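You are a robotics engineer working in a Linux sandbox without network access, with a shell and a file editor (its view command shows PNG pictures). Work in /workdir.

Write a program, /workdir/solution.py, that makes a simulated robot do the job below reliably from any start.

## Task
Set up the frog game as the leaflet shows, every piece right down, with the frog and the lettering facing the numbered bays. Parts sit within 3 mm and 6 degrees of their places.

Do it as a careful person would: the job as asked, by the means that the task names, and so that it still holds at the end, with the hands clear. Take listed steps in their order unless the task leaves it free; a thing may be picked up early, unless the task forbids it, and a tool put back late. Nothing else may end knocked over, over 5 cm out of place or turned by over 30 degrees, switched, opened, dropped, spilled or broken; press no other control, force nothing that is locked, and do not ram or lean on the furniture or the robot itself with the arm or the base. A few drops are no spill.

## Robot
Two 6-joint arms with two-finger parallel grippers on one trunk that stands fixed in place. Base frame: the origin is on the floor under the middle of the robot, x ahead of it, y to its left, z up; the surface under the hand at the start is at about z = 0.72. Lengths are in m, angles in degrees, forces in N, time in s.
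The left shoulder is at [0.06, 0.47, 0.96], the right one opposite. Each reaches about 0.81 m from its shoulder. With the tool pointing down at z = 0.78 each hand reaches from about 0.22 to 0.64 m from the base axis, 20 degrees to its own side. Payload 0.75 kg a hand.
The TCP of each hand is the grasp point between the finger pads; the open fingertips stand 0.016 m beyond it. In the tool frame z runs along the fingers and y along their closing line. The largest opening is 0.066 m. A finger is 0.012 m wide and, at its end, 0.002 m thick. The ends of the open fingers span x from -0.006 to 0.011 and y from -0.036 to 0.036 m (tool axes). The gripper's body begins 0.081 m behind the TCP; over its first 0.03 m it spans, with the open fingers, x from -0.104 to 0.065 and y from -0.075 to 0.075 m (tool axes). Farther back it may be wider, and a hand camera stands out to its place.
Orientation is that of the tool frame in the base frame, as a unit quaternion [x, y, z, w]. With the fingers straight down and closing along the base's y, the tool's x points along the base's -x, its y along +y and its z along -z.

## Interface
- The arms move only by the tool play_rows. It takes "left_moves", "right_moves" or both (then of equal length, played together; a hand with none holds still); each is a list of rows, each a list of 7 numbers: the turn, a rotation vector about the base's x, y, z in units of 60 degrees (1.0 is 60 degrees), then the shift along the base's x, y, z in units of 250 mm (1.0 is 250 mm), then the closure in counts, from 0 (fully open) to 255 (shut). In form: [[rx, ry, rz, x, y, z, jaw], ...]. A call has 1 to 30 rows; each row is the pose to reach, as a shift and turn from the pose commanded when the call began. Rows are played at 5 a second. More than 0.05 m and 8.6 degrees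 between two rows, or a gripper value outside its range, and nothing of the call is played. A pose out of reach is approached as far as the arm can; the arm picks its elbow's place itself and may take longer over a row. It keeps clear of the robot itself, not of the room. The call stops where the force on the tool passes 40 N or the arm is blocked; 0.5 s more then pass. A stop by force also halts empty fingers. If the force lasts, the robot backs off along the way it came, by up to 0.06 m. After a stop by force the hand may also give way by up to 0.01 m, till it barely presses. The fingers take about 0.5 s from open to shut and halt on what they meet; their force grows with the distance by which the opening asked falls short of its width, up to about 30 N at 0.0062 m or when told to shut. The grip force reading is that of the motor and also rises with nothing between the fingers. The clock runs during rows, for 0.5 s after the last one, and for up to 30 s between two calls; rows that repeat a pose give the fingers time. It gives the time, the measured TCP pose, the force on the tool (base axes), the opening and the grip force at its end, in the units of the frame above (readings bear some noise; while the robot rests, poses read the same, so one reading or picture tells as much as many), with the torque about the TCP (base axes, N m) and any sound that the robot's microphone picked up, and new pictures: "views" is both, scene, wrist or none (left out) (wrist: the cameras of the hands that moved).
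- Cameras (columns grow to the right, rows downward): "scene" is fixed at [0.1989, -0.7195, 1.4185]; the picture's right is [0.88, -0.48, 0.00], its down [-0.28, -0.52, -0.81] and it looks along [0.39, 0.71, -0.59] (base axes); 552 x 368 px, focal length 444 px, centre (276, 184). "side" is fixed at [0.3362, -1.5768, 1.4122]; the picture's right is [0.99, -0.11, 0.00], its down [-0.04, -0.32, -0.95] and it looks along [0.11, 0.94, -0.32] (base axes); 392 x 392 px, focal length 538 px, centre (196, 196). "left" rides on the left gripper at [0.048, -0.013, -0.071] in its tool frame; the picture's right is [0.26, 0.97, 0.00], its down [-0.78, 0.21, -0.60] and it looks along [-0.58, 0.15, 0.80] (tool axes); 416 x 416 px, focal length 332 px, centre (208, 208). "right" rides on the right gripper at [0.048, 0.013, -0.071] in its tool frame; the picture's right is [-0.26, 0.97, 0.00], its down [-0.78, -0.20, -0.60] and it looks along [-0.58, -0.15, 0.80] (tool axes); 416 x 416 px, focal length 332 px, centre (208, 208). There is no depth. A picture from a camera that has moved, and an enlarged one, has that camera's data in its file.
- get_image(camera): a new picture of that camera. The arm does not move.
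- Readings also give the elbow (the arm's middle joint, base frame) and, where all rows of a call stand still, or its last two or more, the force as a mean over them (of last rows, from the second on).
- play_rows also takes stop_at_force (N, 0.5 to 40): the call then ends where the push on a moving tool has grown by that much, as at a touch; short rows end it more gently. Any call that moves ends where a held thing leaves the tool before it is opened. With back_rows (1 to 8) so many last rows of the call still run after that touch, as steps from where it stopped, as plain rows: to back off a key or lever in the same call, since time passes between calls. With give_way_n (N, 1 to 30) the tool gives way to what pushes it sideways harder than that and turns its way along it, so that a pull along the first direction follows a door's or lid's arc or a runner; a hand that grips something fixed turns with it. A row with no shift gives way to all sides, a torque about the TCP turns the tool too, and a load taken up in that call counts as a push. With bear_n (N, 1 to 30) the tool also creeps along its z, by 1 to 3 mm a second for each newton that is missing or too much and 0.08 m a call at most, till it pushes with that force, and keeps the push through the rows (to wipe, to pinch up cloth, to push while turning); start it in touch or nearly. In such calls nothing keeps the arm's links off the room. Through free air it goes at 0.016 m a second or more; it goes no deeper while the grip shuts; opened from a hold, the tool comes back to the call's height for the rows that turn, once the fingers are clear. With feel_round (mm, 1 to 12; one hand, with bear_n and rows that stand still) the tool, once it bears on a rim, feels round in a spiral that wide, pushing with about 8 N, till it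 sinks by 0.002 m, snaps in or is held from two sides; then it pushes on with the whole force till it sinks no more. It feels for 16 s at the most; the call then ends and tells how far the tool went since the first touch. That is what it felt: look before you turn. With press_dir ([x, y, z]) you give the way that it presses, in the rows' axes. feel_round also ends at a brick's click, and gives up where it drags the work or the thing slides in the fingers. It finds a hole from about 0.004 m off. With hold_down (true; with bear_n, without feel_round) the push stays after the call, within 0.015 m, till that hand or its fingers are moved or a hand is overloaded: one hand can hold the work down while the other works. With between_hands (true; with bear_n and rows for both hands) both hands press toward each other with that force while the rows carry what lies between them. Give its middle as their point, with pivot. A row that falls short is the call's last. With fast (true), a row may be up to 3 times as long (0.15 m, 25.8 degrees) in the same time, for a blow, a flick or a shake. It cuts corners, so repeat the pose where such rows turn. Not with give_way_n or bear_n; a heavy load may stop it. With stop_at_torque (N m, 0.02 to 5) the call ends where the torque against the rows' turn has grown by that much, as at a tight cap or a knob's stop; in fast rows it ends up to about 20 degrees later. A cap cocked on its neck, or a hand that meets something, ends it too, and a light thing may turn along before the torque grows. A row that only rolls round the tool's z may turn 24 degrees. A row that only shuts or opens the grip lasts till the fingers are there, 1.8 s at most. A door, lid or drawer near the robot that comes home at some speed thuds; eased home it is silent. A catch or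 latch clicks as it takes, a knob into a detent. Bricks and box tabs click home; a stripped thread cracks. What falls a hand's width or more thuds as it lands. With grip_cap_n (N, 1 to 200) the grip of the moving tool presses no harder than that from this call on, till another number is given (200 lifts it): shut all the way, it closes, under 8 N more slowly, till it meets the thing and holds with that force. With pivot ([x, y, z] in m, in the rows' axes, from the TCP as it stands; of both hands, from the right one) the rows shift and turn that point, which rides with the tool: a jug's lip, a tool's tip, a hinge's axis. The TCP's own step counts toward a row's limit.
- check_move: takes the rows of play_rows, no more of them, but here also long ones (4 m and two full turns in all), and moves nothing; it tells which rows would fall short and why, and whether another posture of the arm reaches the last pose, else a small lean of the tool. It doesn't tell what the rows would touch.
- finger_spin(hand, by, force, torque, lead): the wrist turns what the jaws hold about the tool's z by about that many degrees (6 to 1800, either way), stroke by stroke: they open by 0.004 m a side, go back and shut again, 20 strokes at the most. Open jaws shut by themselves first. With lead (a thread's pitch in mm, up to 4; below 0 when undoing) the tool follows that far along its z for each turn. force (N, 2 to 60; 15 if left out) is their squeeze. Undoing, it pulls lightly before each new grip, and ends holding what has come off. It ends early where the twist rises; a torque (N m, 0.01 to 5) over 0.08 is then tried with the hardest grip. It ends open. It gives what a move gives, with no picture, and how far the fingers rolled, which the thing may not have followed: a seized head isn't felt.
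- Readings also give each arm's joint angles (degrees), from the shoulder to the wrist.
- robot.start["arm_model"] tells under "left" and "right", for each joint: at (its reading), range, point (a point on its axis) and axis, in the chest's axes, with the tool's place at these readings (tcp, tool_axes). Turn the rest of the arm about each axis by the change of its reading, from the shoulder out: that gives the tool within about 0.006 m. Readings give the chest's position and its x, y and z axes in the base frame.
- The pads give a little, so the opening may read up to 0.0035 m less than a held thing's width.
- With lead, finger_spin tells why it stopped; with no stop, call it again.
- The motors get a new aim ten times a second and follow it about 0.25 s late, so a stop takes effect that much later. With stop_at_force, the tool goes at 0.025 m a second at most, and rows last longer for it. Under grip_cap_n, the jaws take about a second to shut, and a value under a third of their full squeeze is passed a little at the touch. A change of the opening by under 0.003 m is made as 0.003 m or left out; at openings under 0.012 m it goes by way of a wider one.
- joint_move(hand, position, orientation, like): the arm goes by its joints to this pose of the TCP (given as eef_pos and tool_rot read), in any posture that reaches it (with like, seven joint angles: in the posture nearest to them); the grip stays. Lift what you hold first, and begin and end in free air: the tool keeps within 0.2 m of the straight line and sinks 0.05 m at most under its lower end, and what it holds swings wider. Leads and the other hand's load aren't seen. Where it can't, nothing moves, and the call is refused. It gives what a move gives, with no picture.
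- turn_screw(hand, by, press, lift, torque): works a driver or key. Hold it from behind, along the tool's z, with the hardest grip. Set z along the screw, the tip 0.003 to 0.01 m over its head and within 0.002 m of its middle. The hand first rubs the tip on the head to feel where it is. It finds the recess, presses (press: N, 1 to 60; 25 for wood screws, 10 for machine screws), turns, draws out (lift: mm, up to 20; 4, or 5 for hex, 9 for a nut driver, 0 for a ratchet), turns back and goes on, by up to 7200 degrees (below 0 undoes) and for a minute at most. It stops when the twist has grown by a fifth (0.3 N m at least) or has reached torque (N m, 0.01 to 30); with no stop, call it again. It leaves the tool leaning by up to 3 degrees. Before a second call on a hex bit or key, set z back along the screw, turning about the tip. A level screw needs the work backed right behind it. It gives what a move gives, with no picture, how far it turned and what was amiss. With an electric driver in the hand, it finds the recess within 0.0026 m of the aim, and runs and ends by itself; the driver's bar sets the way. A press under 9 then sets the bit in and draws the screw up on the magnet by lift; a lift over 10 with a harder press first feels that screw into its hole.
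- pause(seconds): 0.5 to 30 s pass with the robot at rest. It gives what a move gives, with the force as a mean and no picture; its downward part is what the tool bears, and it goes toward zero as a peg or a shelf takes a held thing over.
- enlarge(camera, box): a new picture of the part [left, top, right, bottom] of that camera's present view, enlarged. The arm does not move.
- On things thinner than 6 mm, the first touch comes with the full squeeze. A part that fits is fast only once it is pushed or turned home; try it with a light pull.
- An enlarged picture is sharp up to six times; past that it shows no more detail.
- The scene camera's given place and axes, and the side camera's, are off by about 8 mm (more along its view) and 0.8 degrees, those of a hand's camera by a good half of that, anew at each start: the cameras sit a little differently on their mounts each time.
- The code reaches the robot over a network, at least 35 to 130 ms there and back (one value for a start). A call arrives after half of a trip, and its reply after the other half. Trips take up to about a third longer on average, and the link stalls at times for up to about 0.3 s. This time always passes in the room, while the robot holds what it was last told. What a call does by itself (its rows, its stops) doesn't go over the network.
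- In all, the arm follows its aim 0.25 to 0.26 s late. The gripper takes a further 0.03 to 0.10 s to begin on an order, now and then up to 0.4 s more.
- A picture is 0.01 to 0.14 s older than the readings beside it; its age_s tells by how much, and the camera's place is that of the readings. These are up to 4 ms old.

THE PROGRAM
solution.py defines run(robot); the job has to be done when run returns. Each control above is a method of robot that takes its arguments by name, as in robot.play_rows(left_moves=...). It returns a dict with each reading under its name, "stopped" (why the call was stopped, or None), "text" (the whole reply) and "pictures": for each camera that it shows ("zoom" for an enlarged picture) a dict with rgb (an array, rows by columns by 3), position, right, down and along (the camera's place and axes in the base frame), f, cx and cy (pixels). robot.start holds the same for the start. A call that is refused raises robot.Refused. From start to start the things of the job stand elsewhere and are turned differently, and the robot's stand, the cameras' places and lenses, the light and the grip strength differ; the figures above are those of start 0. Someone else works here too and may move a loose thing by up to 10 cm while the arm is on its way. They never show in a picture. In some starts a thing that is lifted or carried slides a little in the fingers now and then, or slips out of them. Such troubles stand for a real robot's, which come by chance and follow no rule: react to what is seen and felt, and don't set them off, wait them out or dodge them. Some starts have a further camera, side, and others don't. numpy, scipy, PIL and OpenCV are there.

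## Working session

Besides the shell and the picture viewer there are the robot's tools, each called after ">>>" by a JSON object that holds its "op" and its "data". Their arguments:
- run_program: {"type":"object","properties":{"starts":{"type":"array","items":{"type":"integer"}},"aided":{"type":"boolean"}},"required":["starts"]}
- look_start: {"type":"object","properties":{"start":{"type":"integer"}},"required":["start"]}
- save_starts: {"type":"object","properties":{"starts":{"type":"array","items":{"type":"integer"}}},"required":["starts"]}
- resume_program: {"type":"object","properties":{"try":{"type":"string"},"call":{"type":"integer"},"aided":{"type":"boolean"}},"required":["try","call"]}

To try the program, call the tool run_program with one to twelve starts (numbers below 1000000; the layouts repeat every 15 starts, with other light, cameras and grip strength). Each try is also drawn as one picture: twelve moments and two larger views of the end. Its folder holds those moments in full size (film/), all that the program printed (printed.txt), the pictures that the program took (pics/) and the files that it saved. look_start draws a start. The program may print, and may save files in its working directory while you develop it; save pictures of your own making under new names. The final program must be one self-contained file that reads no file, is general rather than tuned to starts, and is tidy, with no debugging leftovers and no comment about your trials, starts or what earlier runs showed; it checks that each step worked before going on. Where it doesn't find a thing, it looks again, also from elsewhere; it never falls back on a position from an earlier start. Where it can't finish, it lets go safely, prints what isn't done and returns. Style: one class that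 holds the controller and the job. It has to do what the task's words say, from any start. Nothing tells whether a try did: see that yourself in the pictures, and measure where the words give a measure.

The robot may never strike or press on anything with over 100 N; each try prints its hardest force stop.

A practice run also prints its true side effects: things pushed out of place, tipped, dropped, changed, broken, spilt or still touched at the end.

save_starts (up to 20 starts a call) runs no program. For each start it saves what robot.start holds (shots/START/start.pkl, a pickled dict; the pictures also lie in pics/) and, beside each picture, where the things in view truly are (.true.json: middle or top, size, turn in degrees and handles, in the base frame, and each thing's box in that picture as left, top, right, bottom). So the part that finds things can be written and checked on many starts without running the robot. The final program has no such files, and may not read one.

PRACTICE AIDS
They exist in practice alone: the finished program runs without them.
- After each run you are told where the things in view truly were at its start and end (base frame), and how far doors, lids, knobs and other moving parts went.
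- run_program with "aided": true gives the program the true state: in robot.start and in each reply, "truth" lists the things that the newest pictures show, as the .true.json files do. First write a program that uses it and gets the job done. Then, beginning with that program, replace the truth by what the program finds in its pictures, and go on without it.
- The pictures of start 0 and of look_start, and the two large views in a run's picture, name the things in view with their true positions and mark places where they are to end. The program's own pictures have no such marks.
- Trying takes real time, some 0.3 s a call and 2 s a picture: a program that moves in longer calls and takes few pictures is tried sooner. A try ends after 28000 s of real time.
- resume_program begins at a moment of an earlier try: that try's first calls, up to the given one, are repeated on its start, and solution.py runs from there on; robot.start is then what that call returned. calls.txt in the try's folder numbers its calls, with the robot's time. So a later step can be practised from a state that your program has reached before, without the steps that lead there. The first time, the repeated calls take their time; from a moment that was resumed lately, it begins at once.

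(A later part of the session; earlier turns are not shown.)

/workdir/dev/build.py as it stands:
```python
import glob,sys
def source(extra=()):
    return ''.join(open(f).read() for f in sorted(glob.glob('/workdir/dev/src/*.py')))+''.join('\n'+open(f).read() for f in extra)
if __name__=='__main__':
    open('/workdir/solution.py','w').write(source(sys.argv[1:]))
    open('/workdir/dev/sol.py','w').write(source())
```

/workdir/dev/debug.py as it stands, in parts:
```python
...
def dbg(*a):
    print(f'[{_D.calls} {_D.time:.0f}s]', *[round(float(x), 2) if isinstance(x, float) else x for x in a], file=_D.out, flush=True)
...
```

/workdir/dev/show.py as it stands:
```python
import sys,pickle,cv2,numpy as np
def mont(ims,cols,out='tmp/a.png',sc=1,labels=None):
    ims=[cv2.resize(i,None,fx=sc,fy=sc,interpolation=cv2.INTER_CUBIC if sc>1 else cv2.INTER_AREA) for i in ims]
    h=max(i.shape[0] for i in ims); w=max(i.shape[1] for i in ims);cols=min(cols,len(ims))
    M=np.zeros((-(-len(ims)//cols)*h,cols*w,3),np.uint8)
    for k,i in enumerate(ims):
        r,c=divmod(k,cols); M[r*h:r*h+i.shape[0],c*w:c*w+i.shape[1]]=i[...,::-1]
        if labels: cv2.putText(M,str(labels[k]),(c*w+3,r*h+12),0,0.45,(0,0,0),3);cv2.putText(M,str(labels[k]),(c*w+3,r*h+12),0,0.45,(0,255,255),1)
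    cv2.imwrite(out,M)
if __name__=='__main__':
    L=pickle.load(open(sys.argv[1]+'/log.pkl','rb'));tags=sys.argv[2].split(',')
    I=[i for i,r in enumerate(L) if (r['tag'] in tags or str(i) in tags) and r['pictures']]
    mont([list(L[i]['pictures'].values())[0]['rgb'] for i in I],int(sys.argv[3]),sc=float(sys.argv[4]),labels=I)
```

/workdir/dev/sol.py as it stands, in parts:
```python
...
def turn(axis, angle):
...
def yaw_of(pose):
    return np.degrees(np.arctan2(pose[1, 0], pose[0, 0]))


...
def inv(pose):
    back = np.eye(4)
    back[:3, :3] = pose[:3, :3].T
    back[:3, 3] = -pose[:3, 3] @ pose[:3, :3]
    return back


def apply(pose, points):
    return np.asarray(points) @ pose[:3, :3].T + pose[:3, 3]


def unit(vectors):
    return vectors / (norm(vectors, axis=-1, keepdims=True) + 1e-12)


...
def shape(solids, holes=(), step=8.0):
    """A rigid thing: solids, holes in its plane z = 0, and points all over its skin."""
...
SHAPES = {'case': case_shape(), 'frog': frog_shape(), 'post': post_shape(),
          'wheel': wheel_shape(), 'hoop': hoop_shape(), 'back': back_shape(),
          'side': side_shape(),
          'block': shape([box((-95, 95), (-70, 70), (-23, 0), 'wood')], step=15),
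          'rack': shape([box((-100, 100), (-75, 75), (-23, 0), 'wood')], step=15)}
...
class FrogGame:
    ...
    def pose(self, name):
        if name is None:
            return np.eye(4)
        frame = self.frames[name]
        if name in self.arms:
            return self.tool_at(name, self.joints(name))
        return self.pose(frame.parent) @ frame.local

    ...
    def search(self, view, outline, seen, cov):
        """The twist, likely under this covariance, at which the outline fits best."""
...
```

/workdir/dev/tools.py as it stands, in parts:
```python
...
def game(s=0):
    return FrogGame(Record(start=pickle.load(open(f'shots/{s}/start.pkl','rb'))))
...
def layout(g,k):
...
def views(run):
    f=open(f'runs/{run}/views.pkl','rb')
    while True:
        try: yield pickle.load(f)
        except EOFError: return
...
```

```bash
cd /workdir && cat dev/src/80_job.py; cat dev/debug.py; cat dev/tools.py; cat dev/ksim.py
```

```text
    # ---------------------------------------------------------------------- the job

    def viewer(self, name):
        """The free hand that is nearest to a thing."""
        return min(self.arms, key=lambda hand: (self.arms[hand].grip is not None,
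                                                norm(self.pose(name)[:3, 3] - SHOULDER[hand])))

    def survey(self):
        """Finds everything, and calibrates both arms on the holes in the case's deck."""
        for hand in self.arms:
            self.travel(hand, REST, False)
        self.seek(['case'])
        for hand in ('right', 'left'):
            self.inspect(hand, 'case', 5)
            self.travel(hand, REST, False)
        self.seek(['block', 'rack', 'frog', 'wheel'])
        if box_distance(apply(inv(self.pose('block')), self.pose('frog')[:3, 3])[:2], SHAPES['block'].half[:2]) < 0:
            self.attach('frog', 'block')

    def pending(self):
        return [name for name in SEATS if self.frames[name].parent != 'case']

    def bring_nearer(self, name, least):
        """Slides the case or the part's holder where that gains enough; tells whether it did."""
        batch = [part for part in self.pending() if ('board' in part) == ('board' in name)]
        strokes = [self.best_stroke('case', self.remoteness('case', batch))]
        holder = self.root(name)
        if holder in ('rack', 'block'):
            riders = [part for part in batch if self.root(part) == holder]
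            strokes.append(self.best_stroke(holder, self.remoteness(holder, riders)))
        stroke = max(strokes, key=lambda stroke: stroke.gain)
        if stroke.gain > least:
            self.slide(stroke)
        return stroke.gain > least

    def advance(self, name):
        """Does the next thing that brings a part nearer to its seat."""
        hand = self.frames[name].parent
        if hand not in self.arms:
            self.inspect(self.viewer(name), self.root(name), 1)
        options = self.pick_options(name)
        direct = self.best_transfer(name, options, 'case', SEATS[name])
        if hand in self.arms:
            if direct.cost < np.inf:
                return self.seat(hand, name, 'case', direct.seat)
            if name in STANDING:
                return self.stand(hand, name, self.best_stopover(name, options).pose)
            back = self.best_transfer(name, options, *PACKED[name])
            return self.seat(hand, name, PACKED[name][0], back.seat)
        if direct.cost > AWKWARD:
            stopover = self.best_stopover(name, options) if name in STANDING else Record(cost=np.inf)
            helps = stopover.cost < np.inf and stopover.later < AWKWARD and direct.cost > options[0][0] + 3
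            if not helps and self.bring_nearer(name, 2 if direct.cost == np.inf else 9):
                return
            if helps or stopover.cost < direct.cost == np.inf:
                self.take(stopover.hand, name, stopover.grip)
                return self.stand(stopover.hand, name, stopover.pose)
        if direct.cost == np.inf:
            raise Setback(f'no grasp takes the {name} to its seat')
        self.take(direct.hand, name, direct.grip)

    def tidy_up(self):
        """Slides what was pulled into reach back to where it stood."""
        for base, home in self.homes.items():
            corners = circle(4) * 110

            def astray(poses):
                return np.array([norm(apply(pose, corners) - apply(home, corners)) / 8 for pose in poses])

            for _ in range(7):
                self.inspect(self.viewer(base), base, 1)
                error = inv(home) @ self.pose(base)
                if norm(error[:2, 3]) < 25 and abs(yaw_of(error)) < 15:
                    break
                stroke = self.best_stroke(base, astray)
                if stroke.gain < 1:
                    break
                self.slide(stroke)

    def back_off(self):
        """Gets the hands clear of whatever they were at, keeping what they hold."""
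        for hand, arm in self.arms.items():
            if arm.grip and arm.gap < arm.grip.width / 4:
                raise ValueError('DROPPED')
            if arm.engaged and arm.grip:
                arm.engaged = False
                self.relax(hand)
                self.glide(hand, shift(z=LIFT - PEG) @ self.pose(hand), 15)
            elif arm.engaged:
                self.let_go(hand, min(OPEN, arm.gap + SPARE))

    def run(self):
        self.survey()
        for _ in range(40):
            if self.pending():
                try:
                    self.advance(self.pending()[0])
                except Setback as trouble:
                    print(trouble)
                    self.back_off()
                    self.troubles = getattr(self, 'troubles', 0) + 1
                    if self.troubles > 3:
                        raise
        self.tidy_up()
        for hand in self.arms:
            self.travel(hand, REST)


def run(robot):
    FrogGame(robot).run()
# ---- development trailer
import pickle, time, copy, traceback
np.set_printoptions(suppress=True, linewidth=200, precision=2)
_U = np.r_[[57.3] * 3, 1, 1, 1]
_D = Record(n=0, at={}, calls=0, out=open('dbg.txt', 'w'), truth={}, t0=time.time(), time=0, g=None, pics=open('views.pkl', 'wb'))
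def dbg(*a):
    print(f'[{_D.calls} {_D.time:.0f}s]', *[round(float(x), 2) if isinstance(x, float) else x for x in a], file=_D.out, flush=True)
def _state(g):
    st = {a: b for a, b in g.__dict__.items() if a != 'robot'}
    st['arms'] = {h: Record(**{**a.__dict__, 'lens': Record(f=a.lens.f, centre=a.lens.centre, size=a.lens.size)}) for h, a in g.arms.items()}
    return st
def _load(run, call, file='states'):
    f = open(f'/workdir/runs/{run}/{file}.pkl', 'rb')
    while True:
        v = pickle.load(f)
        if v['call'] == call: return v['state']
def _mark(g):
    with open('states.pkl', 'ab') as f: pickle.dump(dict(call=_D.calls, state=_state(g)), f)
def _moved(g):
    for t in _D.truth:
        n = [k for k in ('case', 'block', 'rack', 'frog', 'wheel') if _TN[k] in t['name']]
        if n:
            c = np.array(t['centre']) * 1000; o = _D.at.get(n[0], c); _D.at[n[0]] = c
            if norm(c - o) > 4 and g.frames[n[0]].parent is None: dbg('TRUEMOVE', n[0], o, c, t['yaw'], t['tilt'])
class Spy:
    def __init__(s, robot): s.r = robot; s.start = robot.start; s.Refused = robot.Refused
    def __getattr__(s, k):
        def f(**kw):
            try: r = getattr(s.r, k)(**kw)
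            except s.Refused as e:
                dbg('REFUSED', k, e); raise
            _D.calls += 1; _D.time = r.get('time', _D.time)
            odd = {x: r[x] for x in r if x not in s.start and x != 'truth' and not any(w in x for w in ('mean', 'allow', 'taken', 'times;'))}
            if r.get('stopped') or odd: dbg('REPLY', k, r.get('stopped'), odd, r.get('left_ft_force'), r.get('right_ft_force'))
            if r['pictures']:
                _D.n += 1; g = _D.g; _D.truth = r.get('truth', []); _moved(g)
                st = _state(g)
                pickle.dump(dict(n=_D.n, call=_D.calls, cam=kw.get('camera'), pic=list(r['pictures'].values())[0], truth=_D.truth, state=st), _D.pics); _D.pics.flush()
            return r
        return f
_TN = {'case': 'game case', 'block': 'block', 'rack': 'rack', 'frog': 'iron', 'post': 'post', 'wheel': 'wheel', 'hoop': 'hoop', 'back': 'back', 'side': 'side'}
def _err(g, name):
    T = [t for t in _D.truth if _TN[kind(name)] in t['name']]
    if not T: return ''
    c = apply(g.pose(name), SHAPES[kind(name)].centre); t = min(T, key=lambda t: norm(np.array(t['centre']) * 1000 - c))
    return f"err {(c - np.array(t['centre']) * 1000).round(1)} yaw {(yaw_of(g.pose(name)) - t['yaw'] + 45) % 90 - 45:.1f} tilt {t['tilt']}"
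def _wrap(name, show):
    old = getattr(FrogGame, name)
    def new(g, *a, **k):
        t = time.process_time(); r = old(g, *a, **k); show(g, r, time.process_time() - t, *a); return r
    setattr(FrogGame, name, new)
_fits = []
_wrap('align', lambda g, r, t, *a: _fits.append(r))
def _obs(tag):
    def f(g, r, t, view, hand, name, *a):
        dbg(tag, f'#{_D.n}', hand, name, r, ' '.join(f'{x.score:.2f}/{x.count}' for x in _fits), (max(_fits, key=lambda x: x.score).twist * _U).round(1) if _fits else '', _err(g, name) if name in g.known else '', f'{t:.1f}s'); _fits.clear()
    return f
_wrap('observe', _obs('obs')); _wrap('discover', _obs('DISCOVER'))
_wrap('face', lambda g, r, t, hand, *a: dbg('face', hand, r, g.joints(hand).round(), f'{t:.1f}s') if not r or t > 3 else 0)
_wrap('glide', lambda g, r, t, hand, tool, *a: dbg('glide', hand, (g.tool_at(hand, g.joints(hand)) - tool)[:3, 3], g.arms[hand].force))
def run(robot):
    if 'RESUME' in globals():
        g = _D.g = FrogGame.__new__(FrogGame); g.__dict__.update(_load(*RESUME)); g.robot = Spy(robot); _D.calls = RESUME[1]
    else: g = _D.g = FrogGame(Spy(robot))
    try: (experiment(g) if 'experiment' in globals() else g.run())
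    except Exception: dbg(traceback.format_exc()); print(traceback.format_exc()[-600:])
    for h, a in g.arms.items(): dbg(h, 'offsets', a.offsets, np.sqrt(np.diag(g.cov)[a.slot]), 'cam sd', np.sqrt(np.diag(g.cov)[g.frames[h + ' camera'].slot]) * _U, 'learnt', a.learnt.ravel())
    print('calls', _D.calls, 'pics', _D.n, 'cpu', round(time.process_time()))
def _pre(name, show):
    old = getattr(FrogGame, name)
    def new(g, *a, **k):
        show(g, *a); return old(g, *a, **k)
    setattr(FrogGame, name, new)
def _P(p): return f'({p[0,3]:.1f},{p[1,3]:.1f},{p[2,3]:.1f} y{yaw_of(p):.1f})'
_pre('take', lambda g, h, n, grip: dbg('TAKE', h, n, 'w', grip.width, 'cost', grip.cost, 'z', (g.pose(n) @ grip.tool)[:3, 2], _P(g.pose(n))))
_pre('seat', lambda g, h, n, b, s: dbg('SEAT', h, n, b, _P(g.pose(b) @ s)))
_pre('stand', lambda g, h, n, p: dbg('STAND', h, n, _P(p)))
_pre('slide', lambda g, k: dbg('SLIDE', k.hand, k.base, k.member, 'w', k.grip.width, 'at', k.grip.tool[:3, 3], _P(g.pose(k.base)), '->', _P(k.move @ g.pose(k.base))))
_wrap('slide', lambda g, r, t, k: dbg('SLID', _P(g.pose(k.base))))
_wrap('set_gap', lambda g, r, t, h, gap, *a: dbg('gap', h, gap, g.arms[h].gap))
_wrap('settle', lambda g, r, t, h, tool: dbg('settle', h, (g.pose(h) - tool)[:3, 3], log(tool @ inv(g.pose(h)))[:3] * 57.3, g.joints(h).round()))
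_wrap('work_in', lambda g, r, t, h, n, goal, e: dbg('WORKED', n, r, log(inv(goal) @ g.pose(n)) * _U, g.arms[h].force))
_pre('advance', lambda g, n: (_mark(g), dbg('ADVANCE', n)))
_pre('back_off', lambda g: dbg('SETBACK', repr(__import__('sys').exc_info()[1]), [round(a.gap, 1) for a in g.arms.values()]))
import sys;sys.path.insert(0,'dev')
import build;open('dev/sol.py','w').write(build.source())
from sol import *
import sol,pickle,time
from show import mont
np.set_printoptions(suppress=True,linewidth=170,precision=2)
U=np.r_[[57.3]*3,1,1,1]
def game(s=0):
    return FrogGame(Record(start=pickle.load(open(f'shots/{s}/start.pkl','rb'))))
def draw(g,view,cam,pose,members,sc=2,im=None,scene=None):
    if im is None: im=cv2.resize(view.rgb.clip(0,255).astype('u1'),None,fx=sc,fy=sc,interpolation=cv2.INTER_CUBIC)
    o=g.outline(view,cam,pose,members,g.scene([n for n,_ in members]) if scene is None else scene)
    if len(o.points):
        px,n,_=g.edge_rows(view,o,inv(cam)@pose);d=find_edges(view,px,n,o.paints,3)
        for p,e in zip(px,d): cv2.circle(im,tuple((((p+.5)*sc-.5)*8).astype(int)),9,(0,255,255) if abs(e)<1.5 else (255,0,255),-1,cv2.LINE_AA,3)
    return im
LAY=pickle.load(open('tmp/layouts.pkl','rb'))
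def layout(g,k):
    L=LAY[k];get=lambda n:[t for t in L if n in t['name']]
    P=lambda t,z:upright(t['centre'][0]*1000,t['centre'][1]*1000,720+z,t['yaw'])
    Z=spread(.01,.01)
    g.assume('case',None,P(get('case')[0],62),Z);g.assume('frog',None,P(get('iron')[0],15+8*(k==13))@shift(y=6),Z);g.assume('wheel',None,P(get('wheel')[0],15),Z)
    g.assume('rack',None,P(get('back')[0],23)@shift(y=-55),Z)
    if get('block'):B=P(get('block')[0],23)
    else:
        H=[P(t,23) for t in get('hoop')];B=min(H,key=lambda h:(inv(H[0])@h)[0,3])@shift(45,45)
    g.assume('block',None,B,Z)
    for n,(p,l) in PACKED.items():g.assume(n,p,l,Z)
def views(run):
    f=open(f'runs/{run}/views.pkl','rb')
    while True:
        try: yield pickle.load(f)
        except EOFError: return
def restore(v):
    g=FrogGame.__new__(FrogGame);g.__dict__.update(pickle.loads(pickle.dumps(v['state'])));return g
def state(run,call):
    f=open(f'runs/{run}/states.pkl','rb')
    while True:
        v=pickle.load(f)
        if v['call']==call:return restore(v)
def nearest(g,pts,without):
    R={n:g.clearance(pts,g.obstacles([m for m in [*g.things,*g.arms,*[r[0] for r in ROOM]] if m!=n]),60) for n in [*g.things,*g.arms,*[r[0] for r in ROOM]] if n not in without}
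    return {n:round(float(v),1) for n,v in sorted(R.items(),key=lambda x:x[1])[:3]}
from tools import *
import traceback
class K(FrogGame):
    def inspect(s,*a):pass
    def survey(s):pass
    def travel(s,*a,**k):pass
    def take(s,h,n,grip):
        s.log.append(f"{h[0]}:{n.replace(' board','')}({grip.cost:.0f}{'r' if grip.rough else ''})");s.assume(n,h,inv(grip.tool),spread(0,0));s.arms[h].grip=grip
    def seat(s,h,n,b,seat): s.assume(n,b,seat,spread(0,0));s.arms[h].grip=None
    def stand(s,h,n,p): s.assume(n,None,p,spread(0,0));s.arms[h].grip=None;s.log.append('stand%d,%d'%tuple(p[:2,3]))
    def slide(s,k):
        s.homes.setdefault(k.base,s.pose(k.base));P=k.move@s.pose(k.base);s.frames[k.base].local=P
        s.log.append(f"[{k.hand[0]} {'pull' if k.grip.width else 'push'} {k.base} {P[0,3]:.0f},{P[1,3]:.0f},{yaw_of(P):.0f}]")
for k in map(int,sys.argv[1:]):
    g=game();g.__class__=K;g.log=[];layout(g,k%15);t=time.time()
    if k%15==13:g.attach('frog','block')
    try:g.run()
    except Setback as e:g.log.append('FAIL '+str(e))
    except Exception:traceback.print_exc()
    print(k,' '.join(g.log[:40]),{b:int(norm((g.pose(b)-h)[:2,3])) for b,h in g.homes.items()},round(time.time()-t),flush=True)
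```

```bash
cd /workdir && cat dev/ed.py dev/log.sh && cat > tmp/lay.py <<'E'
import sys;sys.path.insert(0,'dev')
from tools import *
for k in range(15):
    g=game();layout(g,k)
    print(k,' '.join(f"{n}({g.pose(n)[0,3]:.0f},{g.pose(n)[1,3]:.0f},{yaw_of(g.pose(n)):.0f})" for n in('case','frog','wheel','block','rack')))
E
python3 tmp/lay.py; (OMP_NUM_THREADS=1 timeout 500 python3 dev/ksim.py 0 1 2 3 4 5 6 7 > tmp/k1.txt 2>&1 & OMP_NUM_THREADS=1 timeout 500 python3 dev/ksim.py 8 9 10 11 12 13 14 > tmp/k2.txt 2>&1; wait); cat tmp/k1.txt tmp/k2.txt | grep -v "^no grasp" | cut -c1-620
```

```text
def sub(f,*P):
    import glob
    f=glob.glob('/workdir/dev/src/'+f+'*')[0];s=open(f).read()
    for a,b in zip(P[::2],P[1::2]):
        assert s.count(a)>=1,a;s=s.replace(a,b)
    open(f,'w').write(s)
def method(name,text):
    """replace a whole method or function"""
    import glob,re
    for f in glob.glob('/workdir/dev/src/*.py'):
        s=open(f).read();m=re.search(r'^( *)def %s\('%name,s,re.M)
        if m and len(m.group(1))<=4:
            e=re.search(r'^ {0,%d}\S'%len(m.group(1)),s[s.index('\n',m.start())+1:],re.M)
            e=len(s) if not e else s.index('\n',m.start())+1+e.start()
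            open(f,'w').write(s[:m.start()]+(text.strip('\n')+('\n\n' if m.group(1) else '\n\n\n') if text else '')+s[e:]);return
    raise KeyError(name)
#!/bin/bash
# log.sh RUNPREFIX [pattern] [maxlines]
for d in runs/$1*; do echo "== $d"; grep -E "${2:-TAKE|SEAT|STAND|SLID|SETBACK|TRUEMOVE|REPLY|REFUSED|gap [a-z]+ 0|WORKED}" $d/dbg.txt | grep '^\[' | sed -E 's/ +/ /g; s/RuntimeError//' | cut -c1-${W:-170} | head -${3:-14}; done
0 case(503,90,3) frog(778,-264,12) wheel(530,-90,-174) block(472,-259,-108) rack(529,404,-75)
1 case(470,-42,80) frog(406,-275,-14) wheel(702,-284,16) block(551,-337,-100) rack(662,296,-79)
2 case(536,-22,-91) frog(572,-394,-89) wheel(735,-305,77) block(430,-279,-92) rack(541,280,-106)
3 case(553,32,6) frog(749,-284,-151) wheel(673,-159,-85) block(481,-252,-121) rack(449,314,-93)
4 case(385,62,177) frog(576,-327,-75) wheel(647,-213,112) block(487,-186,-98) rack(521,395,-97)
5 case(373,-11,14) frog(655,-396,-64) wheel(677,-196,-158) block(440,-359,-127) rack(625,273,-73)
6 case(474,82,-169) frog(460,-288,-48) wheel(405,-141,-91) block(634,-273,-85) rack(670,362,-98)
7 case(547,36,-95) frog(278,3,97) wheel(672,-223,69) block(489,-252,-98) rack(475,364,-93)
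8 case(336,105,-107) frog(306,-203,175) wheel(536,57,-104) block(584,-148,-88) rack(494,427,-93)
9 case(556,105,97) frog(588,-341,-101) wheel(707,-224,-169) block(489,-168,-97) rack(594,412,-75)
10 case(467,123,-172) frog(578,-88,31) wheel(597,-261,81) block(425,-208,-99) rack(591,423,-101)
11 case(478,19,-91) frog(771,-262,-116) wheel(584,-241,-82) block(445,-258,-90) rack(456,372,-108)
12 case(380,58,-99) frog(318,-179,168) wheel(458,-198,-78) block(630,-283,-82) rack(522,388,-109)
13 case(495,-62,21) frog(532,-427,-91) wheel(710,-333,150) block(493,-372,-91) rack(392,257,-102)
14 case(508,64,-98) frog(562,-380,172) wheel(559,-203,-158) block(419,-216,-95) rack(434,402,-118)
0 [l pull case 347,15,14] FAIL no grasp takes the frog to its seat {'case': 173} 11
1 r:frog(0) r:post 1(1) r:post 2(4) r:wheel(1) r:hoop 1(0) [r pull case 350,-52,63] r:hoop 2(1) [l pull rack 532,342,-71] l:back(0) [r pull case 360,60,54] l:side 1(0) l:side 2(0) [l push case 353,12,56] [l push case 433,-59,44] [l push case 460,-67,47] [r push case 479,-30,52] [l push rack 651,334,-76] [l push rack 666,298,-79] {'case': 14, 'rack': 4} 12
2 r:frog(0) stand352,-475 r:frog(4) r:post 1(1) r:post 2(0) r:wheel(4) r:hoop 1(3) r:hoop 2(0) [r pull case 353,32,-121] [l pull case 334,75,-109] l:back(1) l:side 1(0) l:side 2(0) [l push case 345,-1,-105] [r push case 360,21,-103] [l push case 370,-7,-102] [r push case 400,45,-102] [l push case 506,-1,-96] [r push case 541,-15,-93] {'case': 8} 24
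3 r:frog(7r) stand281,-22 l:frog(1) r:post 1(3) r:post 2(6) r:wheel(4) stand306,-63 r:wheel(1) r:hoop 1(0) [l pull case 350,-14,12] r:hoop 2(0) l:back(0) l:side 1(0) l:side 2(1) [r push case 381,57,8] [l push case 424,7,13] [r push case 540,36,12] {'case': 13} 13
4 r:frog(0) [l pull case 326,59,179] r:post 1(1) r:post 2(1) r:wheel(5) [l pull case 317,54,179] FAIL no grasp takes the hoop 1 to its seat {'case': 68} 13
5 r:frog(1) r:post 1(0) r:post 2(0) r:wheel(1) r:hoop 1(0) r:hoop 2(1) l:back(6) l:side 1(0) [l pull case 387,146,34] l:side 2(1) [l push case 391,37,24] [l push case 383,-10,21] {'case': 10} 4
6 r:frog(0) stand251,16 l:frog(0) [l pull case 339,45,-170] r:post 1(1) r:post 2(1) r:wheel(1) [r pull case 366,-78,-151] r:hoop 1(1) r:hoop 2(0) [r pull case 321,108,180] [l pull rack 544,393,-101] l:back(0) l:side 1(0) l:side 2(0) [l push case 392,15,-175] [r push case 434,97,177] [l push case 478,82,-179] [l push rack 573,432,-103] [l push rack 669,365,-111] {'case': 3, 'rack': 2} 15
7 l:frog(0) stand295,123 l:frog(4) r:post 1(4) r:post 2(3) r:wheel(4) [l pull case 412,23,-63] r:hoop 1(1) r:hoop 2(0) l:back(1) l:side 1(0) [r pull case 303,69,-89] l:side 2(1) [l push case 340,10,-88] [r push case 398,104,-89] [l push case 510,65,-93] [l push case 548,35,-96] {'case': 1} 12
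8 r:frog(0) stand252,-87 l:frog(0) [l pull case 340,31,-92] [r pull block 515,-253,-101] r:post 1(0) r:post 2(0) FAIL no grasp takes the wheel to its seat {'case': 73, 'block': 125} 21
9 r:frog(0) stand281,0 l:frog(0) [r pull case 420,123,66] r:post 1(3) [l pull case 297,102,91] r:post 2(4) r:wheel(3) r:hoop 1(0) [l pull case 304,38,85] r:hoop 2(3) l:back(1) l:side 1(1) l:side 2(0) [r push case 324,137,76] [r push case 370,214,76] [l push case 404,110,78] [l push case 513,102,88] [r push case 552,105,97] {'case': 3} 13
10 r:frog(4r) stand250,-16 l:frog(0) [l pull case 347,37,175] r:post 1(1) r:post 2(1) r:wheel(1) [l pull case 327,37,175] FAIL no grasp takes the hoop 1 to its seat {'case': 164} 9
11 r:frog(7r) stand268,78 l:frog(1) r:post 1(2) r:post 2(0) r:wheel(0) r:hoop 1(3) r:hoop 2(0) [r pull case 343,112,-113] l:back(0) l:side 1(0) l:side 2(0) [l push case 353,24,-110] [r push case 389,77,-104] [l push case 487,34,-99] {'case': 17} 12
12 [l pull case 322,28,-89] r:frog(0) r:post 1(1) r:post 2(1) r:wheel(0) r:hoop 1(1) r:hoop 2(0) l:back(0) l:side 1(0) [r pull case 312,120,-97] l:side 2(0) [l push case 341,48,-94] [r push case 358,72,-95] [l push case 365,54,-94] {'case': 15} 14
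13 r:frog(0) stand252,-87 l:frog(1) r:post 1(0) r:post 2(2) r:wheel(4) r:hoop 1(0) r:hoop 2(1) l:back(1) [r pull case 342,-32,12] l:side 1(0) l:side 2(1) [l push case 373,-103,8] [r push case 410,-26,2] [l push case 464,-95,7] [r push case 504,-73,11] {'case': 14} 12
14 r:frog(0) stand259,60 l:frog(1) r:post 1(4) r:post 2(3) r:wheel(1) [l pull case 342,63,-72] r:hoop 1(1) r:hoop 2(0) l:back(0) l:side 1(0) [r push case 327,114,-78] l:side 2(0) [l push case 356,42,-82] [r push case 385,115,-85] [l push case 430,51,-83] [l push case 509,55,-92] {'case': 9} 11
```

```bash
cd /workdir && cat > dev/fg.py <<'E'
from tools import *
F=SHAPES['frog'];names=['belly','ujaw','ljaw','red','plate','peg']+['thigh','eye','pupil','leg']*2
rng=np.random.default_rng(0);P=[];N=[];O=[]
for i,s in enumerate(F.solids):
    if s.round:
        u=unit(rng.normal(size=(int(4*np.pi*np.sort(s.half)[1:].prod()/2),3)));p=apply(s.frame,u*s.half);n=unit(u/s.half)@s.frame[:3,:3].T
    else:
        p=shape([s],step=2).skin;e=s.hull.equations;n=e[(p@e[:,:3].T+e[:,3]).argmax(1),:3]
    P.append(p);N.append(n);O+=[i]*len(p)
P=np.vstack(P);N=np.vstack(N);O=np.array(O);keep=np.ones(len(P),bool)
for i,s in enumerate(F.solids):
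    if s.round: keep&=(O==i)|(norm(apply(inv(s.frame),P)/s.half,axis=1)>1)
P,N,O=P[keep],N[keep],O[keep];COM=np.array([0,-3.3,28])
def close(Q,M,x,z):
    # z = tip position along the approach
    edge=np.minimum(z-Q[:,2],6+.31*(z-Q[:,2])-abs(Q[:,0]-x));I=np.flatnonzero(edge>0)
    if len(I)<5:return None
    r=.05*(z-Q[I,2]);a=I[(Q[I,1]-r).argmax()];b=I[(Q[I,1]+r).argmin()];d=unit(Q[a]-Q[b])
    ang=[np.degrees(np.arccos(np.clip((M[k] if edge[k]<1.5 else np.array([0,s,0]))@d*s,-1,1))) for k,s in((a,1),(b,-1))]
    return max(ang),Q[a,1]-Q[b,1],norm(np.cross(Q[a],d)),a,b,max(z-Q[a,2],z-Q[b,2])
def best(R):
    Q=(P-COM)@R;M=N@R;xs=np.arange(-24,25,2);zs=np.arange(-30,25,2)
    G={}
    def C(i,j):
        if (i,j) not in G:G[i,j]=close(Q,M,i,j)
        return G[i,j]
    out=[]
    for x in xs[::2]:
        for z in zs[::2]:
            c=C(x,z)
            if c is None or c[0]>22 or c[1]>57:continue
            nb=[C(x+i,z+j) for i,j in((2,0),(-2,0),(0,2),(0,-2))]+[c]
            if None in nb or max(n[1] for n in nb)>58:continue
            out.append((max(n[0] for n in nb)+.8*c[2]+.3*max(0,c[5]-25),max(n[0] for n in nb),x,z,c))
    return min(out,key=lambda o:o[0]) if out else None
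if __name__=='__main__':
  print(len(P))
  for lean in map(int,sys.argv[1:]):
    for az in (-90,-60,-30,0,30,60,90):
        L=[]
        for roll in range(0,180,15):
            R=(turn('z',az)@turn('y',180+lean)@turn('z',roll))[:3,:3];b=best(R)
            if b:L.append((b[0],f"r{roll} {b[0]:.0f}(a{b[1]:.0f} c{b[4][2]:.0f} w{b[4][1]:.0f} {names[O[b[4][3]]]}/{names[O[b[4][4]]]})"))
        print(lean,az,' '.join(s for _,s in sorted(L)[:3]),flush=True)
E
cd /workdir; (OMP_NUM_THREADS=1 python3 dev/fg.py 20 35 > tmp/f1.txt & OMP_NUM_THREADS=1 python3 dev/fg.py 50 65 > tmp/f2.txt; wait); cat tmp/f1.txt tmp/f2.txt
```

```text
13366
20 -90 r0 17(a1 c21 w56 thigh/thigh) r165 22(a6 c20 w56 thigh/thigh) r15 22(a5 c22 w56 thigh/thigh)
20 -60 r30 22(a5 c21 w55 thigh/thigh) r60 24(a12 c15 w48 thigh/belly) r15 25(a7 c22 w44 ljaw/ljaw)
20 -30 r90 23(a12 c13 w48 thigh/belly) r45 26(a1 c31 w44 ujaw/ujaw) r105 31(a16 c18 w46 thigh/belly)
20 0 r135 23(a9 c17 w46 thigh/belly) r120 26(a13 c17 w48 thigh/belly) r90 27(a1 c32 w42 ujaw/pupil)
20 30 r165 22(a7 c18 w47 thigh/belly) r105 26(a10 c20 w56 thigh/thigh) r135 32(a4 c35 w41 ujaw/eye)
20 60 r135 21(a7 c18 w56 thigh/thigh) r150 22(a5 c21 w55 thigh/thigh) r165 23(a8 c18 w56 thigh/thigh)
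20 90 r0 12(a9 c4 w41 belly/belly) r165 20(a5 c19 w56 thigh/thigh) r15 21(a5 c19 w56 thigh/thigh)
35 -90 r0 13(a8 c7 w41 belly/belly) r165 23(a6 c21 w55 thigh/thigh) r15 24(a7 c21 w55 thigh/thigh)
35 -60 r75 27(a2 c32 w52 ljaw/eye) r45 28(a4 c29 w49 ljaw/ujaw) r15 28(a10 c23 w44 ljaw/ljaw)
35 -30 r60 25(a3 c27 w50 ljaw/ujaw) r90 26(a0 c32 w52 ljaw/pupil) r105 28(a2 c32 w52 ljaw/eye)
35 0 r90 26(a2 c29 w50 ljaw/ujaw) r75 26(a6 c25 w50 ljaw/ujaw) r105 29(a5 c30 w51 ljaw/pupil)
35 30 r165 23(a10 c17 w47 thigh/belly) r105 23(a2 c27 w50 ljaw/ujaw) r135 25(a17 c10 w49 thigh/belly)
35 60 r165 24(a9 c19 w56 thigh/thigh) r0 26(a13 c17 w57 thigh/thigh) r150 29(a1 c35 w42 ujaw/pupil)
35 90 r0 16(a11 c6 w41 belly/belly) r15 20(a5 c19 w56 thigh/thigh) r165 21(a6 c19 w56 thigh/thigh)
13366
50 -90 r0 16(a11 c7 w41 belly/belly) r15 25(a9 c20 w55 thigh/thigh) r165 26(a9 c20 w55 thigh/thigh)
50 -60 r45 26(a3 c29 w49 ljaw/ujaw) r60 29(a5 c30 w51 ljaw/pupil) r15 29(a5 c31 w44 ujaw/ujaw)
50 -30 r60 30(a9 c26 w50 ljaw/ujaw) r45 33(a12 c27 w44 ujaw/ujaw) r30 35(a12 c28 w44 ujaw/ujaw)
50 0 r135 31(a5 c33 w52 ljaw/eye) r120 34(a8 c32 w51 ljaw/eye) r105 35(a10 c31 w51 ljaw/pupil)
50 30 r135 29(a3 c32 w52 ljaw/pupil) r150 32(a21 c14 w46 thigh/belly) r120 33(a9 c30 w51 ljaw/pupil)
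50 60 r0 26(a13 c17 w57 thigh/thigh) r165 29(a17 c16 w54 thigh/thigh) r150 31(a22 c11 w51 thigh/belly)
50 90 r0 12(a8 c5 w41 belly/belly) r15 19(a5 c18 w56 thigh/thigh) r165 21(a7 c18 w56 thigh/thigh)
65 -90 r0 12(a6 c8 w42 belly/belly) r165 26(a11 c18 w55 thigh/thigh) r15 26(a9 c21 w55 thigh/thigh)
65 -60 r45 26(a4 c27 w50 ljaw/ujaw) r150 28(a4 c31 w52 ljaw/eye) r30 29(a9 c25 w49 ljaw/ujaw)
65 -30 r150 39(a12 c34 w50 ljaw/eye) r135 41(a14 c34 w48 ljaw/eye) r60 42(a20 c27 w49 ljaw/ujaw)
65 0 r15 37(a19 c23 w54 thigh/leg) r135 37(a8 c34 w50 ljaw/eye) r0 40(a20 c25 w56 thigh/leg)
65 30 r150 30(a4 c33 w52 ljaw/eye) r135 41(a15 c32 w51 ljaw/pupil) r165 42(a26 c19 w45 thigh/belly)
65 60 r150 27(a19 c10 w50 thigh/belly) r0 31(a19 c16 w57 thigh/thigh) r165 34(a21 c15 w54 thigh/thigh)
65 90 r0 13(a8 c6 w41 belly/belly) r15 23(a8 c19 w56 thigh/thigh) r165 23(a8 c19 w56 thigh/thigh)
```

```bash
cd /workdir && python3 - <<'E'
import re,glob,collections,numpy as np
S=collections.defaultdict(list)
for f in glob.glob('runs/019*/dbg.txt'):
    for l in open(f):
        m=re.search(r'obs #(\d+) (\w+) (\w+).*? (True|False) ((?:[\d.]+/\d+ )+)',l)
        if m:
            sc=max(float(x.split('/')[0]) for x in m.group(5).split())
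            e=re.search(r'err \[(.*?)\]',l);e=np.linalg.norm([float(x) for x in e.group(1).split()]) if e else -1
            S[m.group(3)].append((sc,round(e),f[14:17],m.group(1)))
for k,v in S.items():
    v.sort();print(k,len(v),'median',v[len(v)//2][0],v[:9],'bad',[x for x in v if x[1]>20][:6])
E
grep -B3 -A1 "SETBACK" runs/019_start107/dbg.txt | cut -c1-170 | head -14
```

```text
case 156 median 0.92 [(0.17, 64, '107', '16'), (0.24, 64, '107', '20'), (0.26, 64, '107', '18'), (0.27, 64, '107', '22'), (0.73, 7, '110', '57'), (0.79, 6, '110', '55'), (0.8, 6, '110', '54'), (0.81, 6, '110', '48'), (0.81, 6, '110', '50')] bad [(0.17, 64, '107', '16'), (0.24, 64, '107', '20'), (0.26, 64, '107', '18'), (0.27, 64, '107', '22'), (0.89, 26, '106', '4'), (0.9, 26, '106', '3')]
wheel 18 median 0.93 [(0.84, 2, '103', '12'), (0.86, 2, '104', '12'), (0.87, 8, '106', '12'), (0.89, 4, '102', '13'), (0.9, 8, '110', '48'), (0.9, 8, '110', '49'), (0.9, 10, '101', '12'), (0.91, 3, '112', '12'), (0.91, 11, '107', '13')] bad []
block 23 median 0.83 [(0.79, 9, '110', '25'), (0.79, 10, '110', '51'), (0.8, 2, '104', '13'), (0.8, 7, '106', '12'), (0.8, 10, '110', '52'), (0.81, 1, '111', '25'), (0.81, 3, '112', '13'), (0.81, 10, '110', '13'), (0.83, -1, '111', '12')] bad []
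frog 68 median 0.86 [(0.0, 66, '101', '41'), (0.05, 71, '104', '16'), (0.06, 71, '104', '65'), (0.08, 66, '101', '17'), (0.09, 66, '101', '65'), (0.13, 71, '104', '17'), (0.13, 71, '104', '41'), (0.75, 1, '111', '15'), (0.75, 6, '110', '22')] bad [(0.0, 66, '101', '41'), (0.05, 71, '104', '16'), (0.06, 71, '104', '65'), (0.08, 66, '101', '17'), (0.09, 66, '101', '65'), (0.13, 71, '104', '17')]
rack 11 median 0.9 [(0.68, 7, '110', '70'), (0.7, -1, '102', '12'), (0.81, -1, '106', '14'), (0.87, 2, '103', '14'), (0.88, 5, '101', '14'), (0.9, 1, '104', '14'), (0.9, 7, '110', '69'), (0.91, -1, '111', '12'), (0.93, 6, '107', '14')] bad []
post 16 median 0.84 [(0.66, 6, '110', '30'), (0.66, 6, '110', '31'), (0.68, 9, '110', '29'), (0.71, 6, '110', '32'), (0.72, 7, '110', '40'), (0.72, 8, '110', '38'), (0.83, 7, '110', '28'), (0.83, 10, '110', '34'), (0.84, 9, '110', '25')] bad []
hoop 16 median 0.81 [(0.56, 7, '110', '56'), (0.59, 8, '110', '58'), (0.69, 8, '110', '65'), (0.74, 8, '110', '67'), (0.77, 7, '110', '55'), (0.79, 5, '110', '62'), (0.79, 6, '110', '54'), (0.8, 10, '110', '52'), (0.81, 7, '110', '68')] bad []
back 1 median 0.83 [(0.83, 9, '110', '70')] bad []
[43 124s] gap right 59.0 58.9
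[46 132s] TRUEMOVE case [536. -22. 751.] [605. -11. 751.] -91.0 0
[46 132s] obs #16 right case False 0.14/260 0.17/260 [-0.1  0.4  2.6 -2.5 -5.   1.1] err [-63.9  -6.4   0.1] yaw 0.7 tilt 0 0.1s
[46 132s] SETBACK RuntimeError('the case is not where it was') [65.9, 58.9]
[46 132s] ADVANCE frog
--
[49 137s] SLIDE right case case w 43 at [78.98 10.34  2.2 ] (541.1,-17.5,782.1 y-90.3) -> (483.3,-17.0,782.1 y-99.5)
[51 143s] gap right 59.0 58.9
[54 152s] obs #18 right case False 0.23/110 0.26/109 [  0.    0.  -11.2 -12.2  13.4   0.1] err [-63.9  -6.5   0.1] yaw 0.7 tilt 0 0.1s
[54 152s] SETBACK RuntimeError('the case is not where it was') [65.9, 58.9]
[54 152s] ADVANCE frog
--
[57 157s] SLIDE right case case w 43 at [78.98 10.34  2.2 ] (541.1,-17.5,782.1 y-90.3) -> (483.4,-16.9,782.1 y-99.5)
[59 163s] gap right 59.0 58.9
```

```bash
cd /workdir && grep -E "#(15|17|19) " runs/019_start107/dbg.txt | cut -c1-200; grep -A6 "46 132s. ADVANCE" runs/019_start107/dbg.txt | cut -c1-150; ls runs/019_start107; python3 - <<'E'
import sys;sys.path.insert(0,'dev')
from tools import *
print([(v['n'],v['call'],v['cam']) for v in views('019_start107')][12:])
E
```

```text
[41 117s] obs #15 right frog True 0.89/93 [-0.  -0.1 -0.  -2.2 -1.   2.2] err [8.1 4.8 1.5] yaw 0.7 tilt 0 0.1s
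[49 137s] obs #17 right frog True 0.85/94 [ 0.1 -0.5  0.3  0.9  0.3 -1.2] err [8.  4.6 0.8] yaw 0.8 tilt 0 0.0s
[57 157s] obs #19 right frog True 0.90/87 [ 0.1  0.3  0.  -0.9  0.2 -0.1] err [8.1 4.6 0.9] yaw 0.8 tilt 0 0.0s
[46 132s] ADVANCE frog
[48 137s] gap right 66.0 65.9
[49 137s] obs #17 right frog True 0.85/94 [ 0.1 -0.5  0.3  0.9  0.3 -1.2] err [8.  4.6 0.8] yaw 0.8 tilt 0 0.0s
[49 137s] SLIDE right case case w 43 at [78.98 10.34  2.2 ] (541.1,-17.5,782.1 y-90.3) -> (483.3,-17.0,782.1 y-99.5)
[51 143s] gap right 59.0 58.9
[54 152s] obs #18 right case False 0.23/110 0.26/109 [  0.    0.  -11.2 -12.2  13.4   0.1] err [-63.9  -6.5   0.1] yaw 0.7 tilt 0 0.1s
[54 152s] SETBACK RuntimeError('the case is not where it was') [65.9, 58.9]
calls.txt
dbg.txt
film
film.png
pics
printed.txt
solution.py
states.pkl
views.pkl
[(13, 37, 'right'), (14, 39, 'left'), (15, 41, 'right'), (16, 46, 'right'), (17, 49, 'right'), (18, 54, 'right'), (19, 57, 'right'), (20, 61, 'right'), (21, 64, 'right'), (22, 68, 'right')]
```

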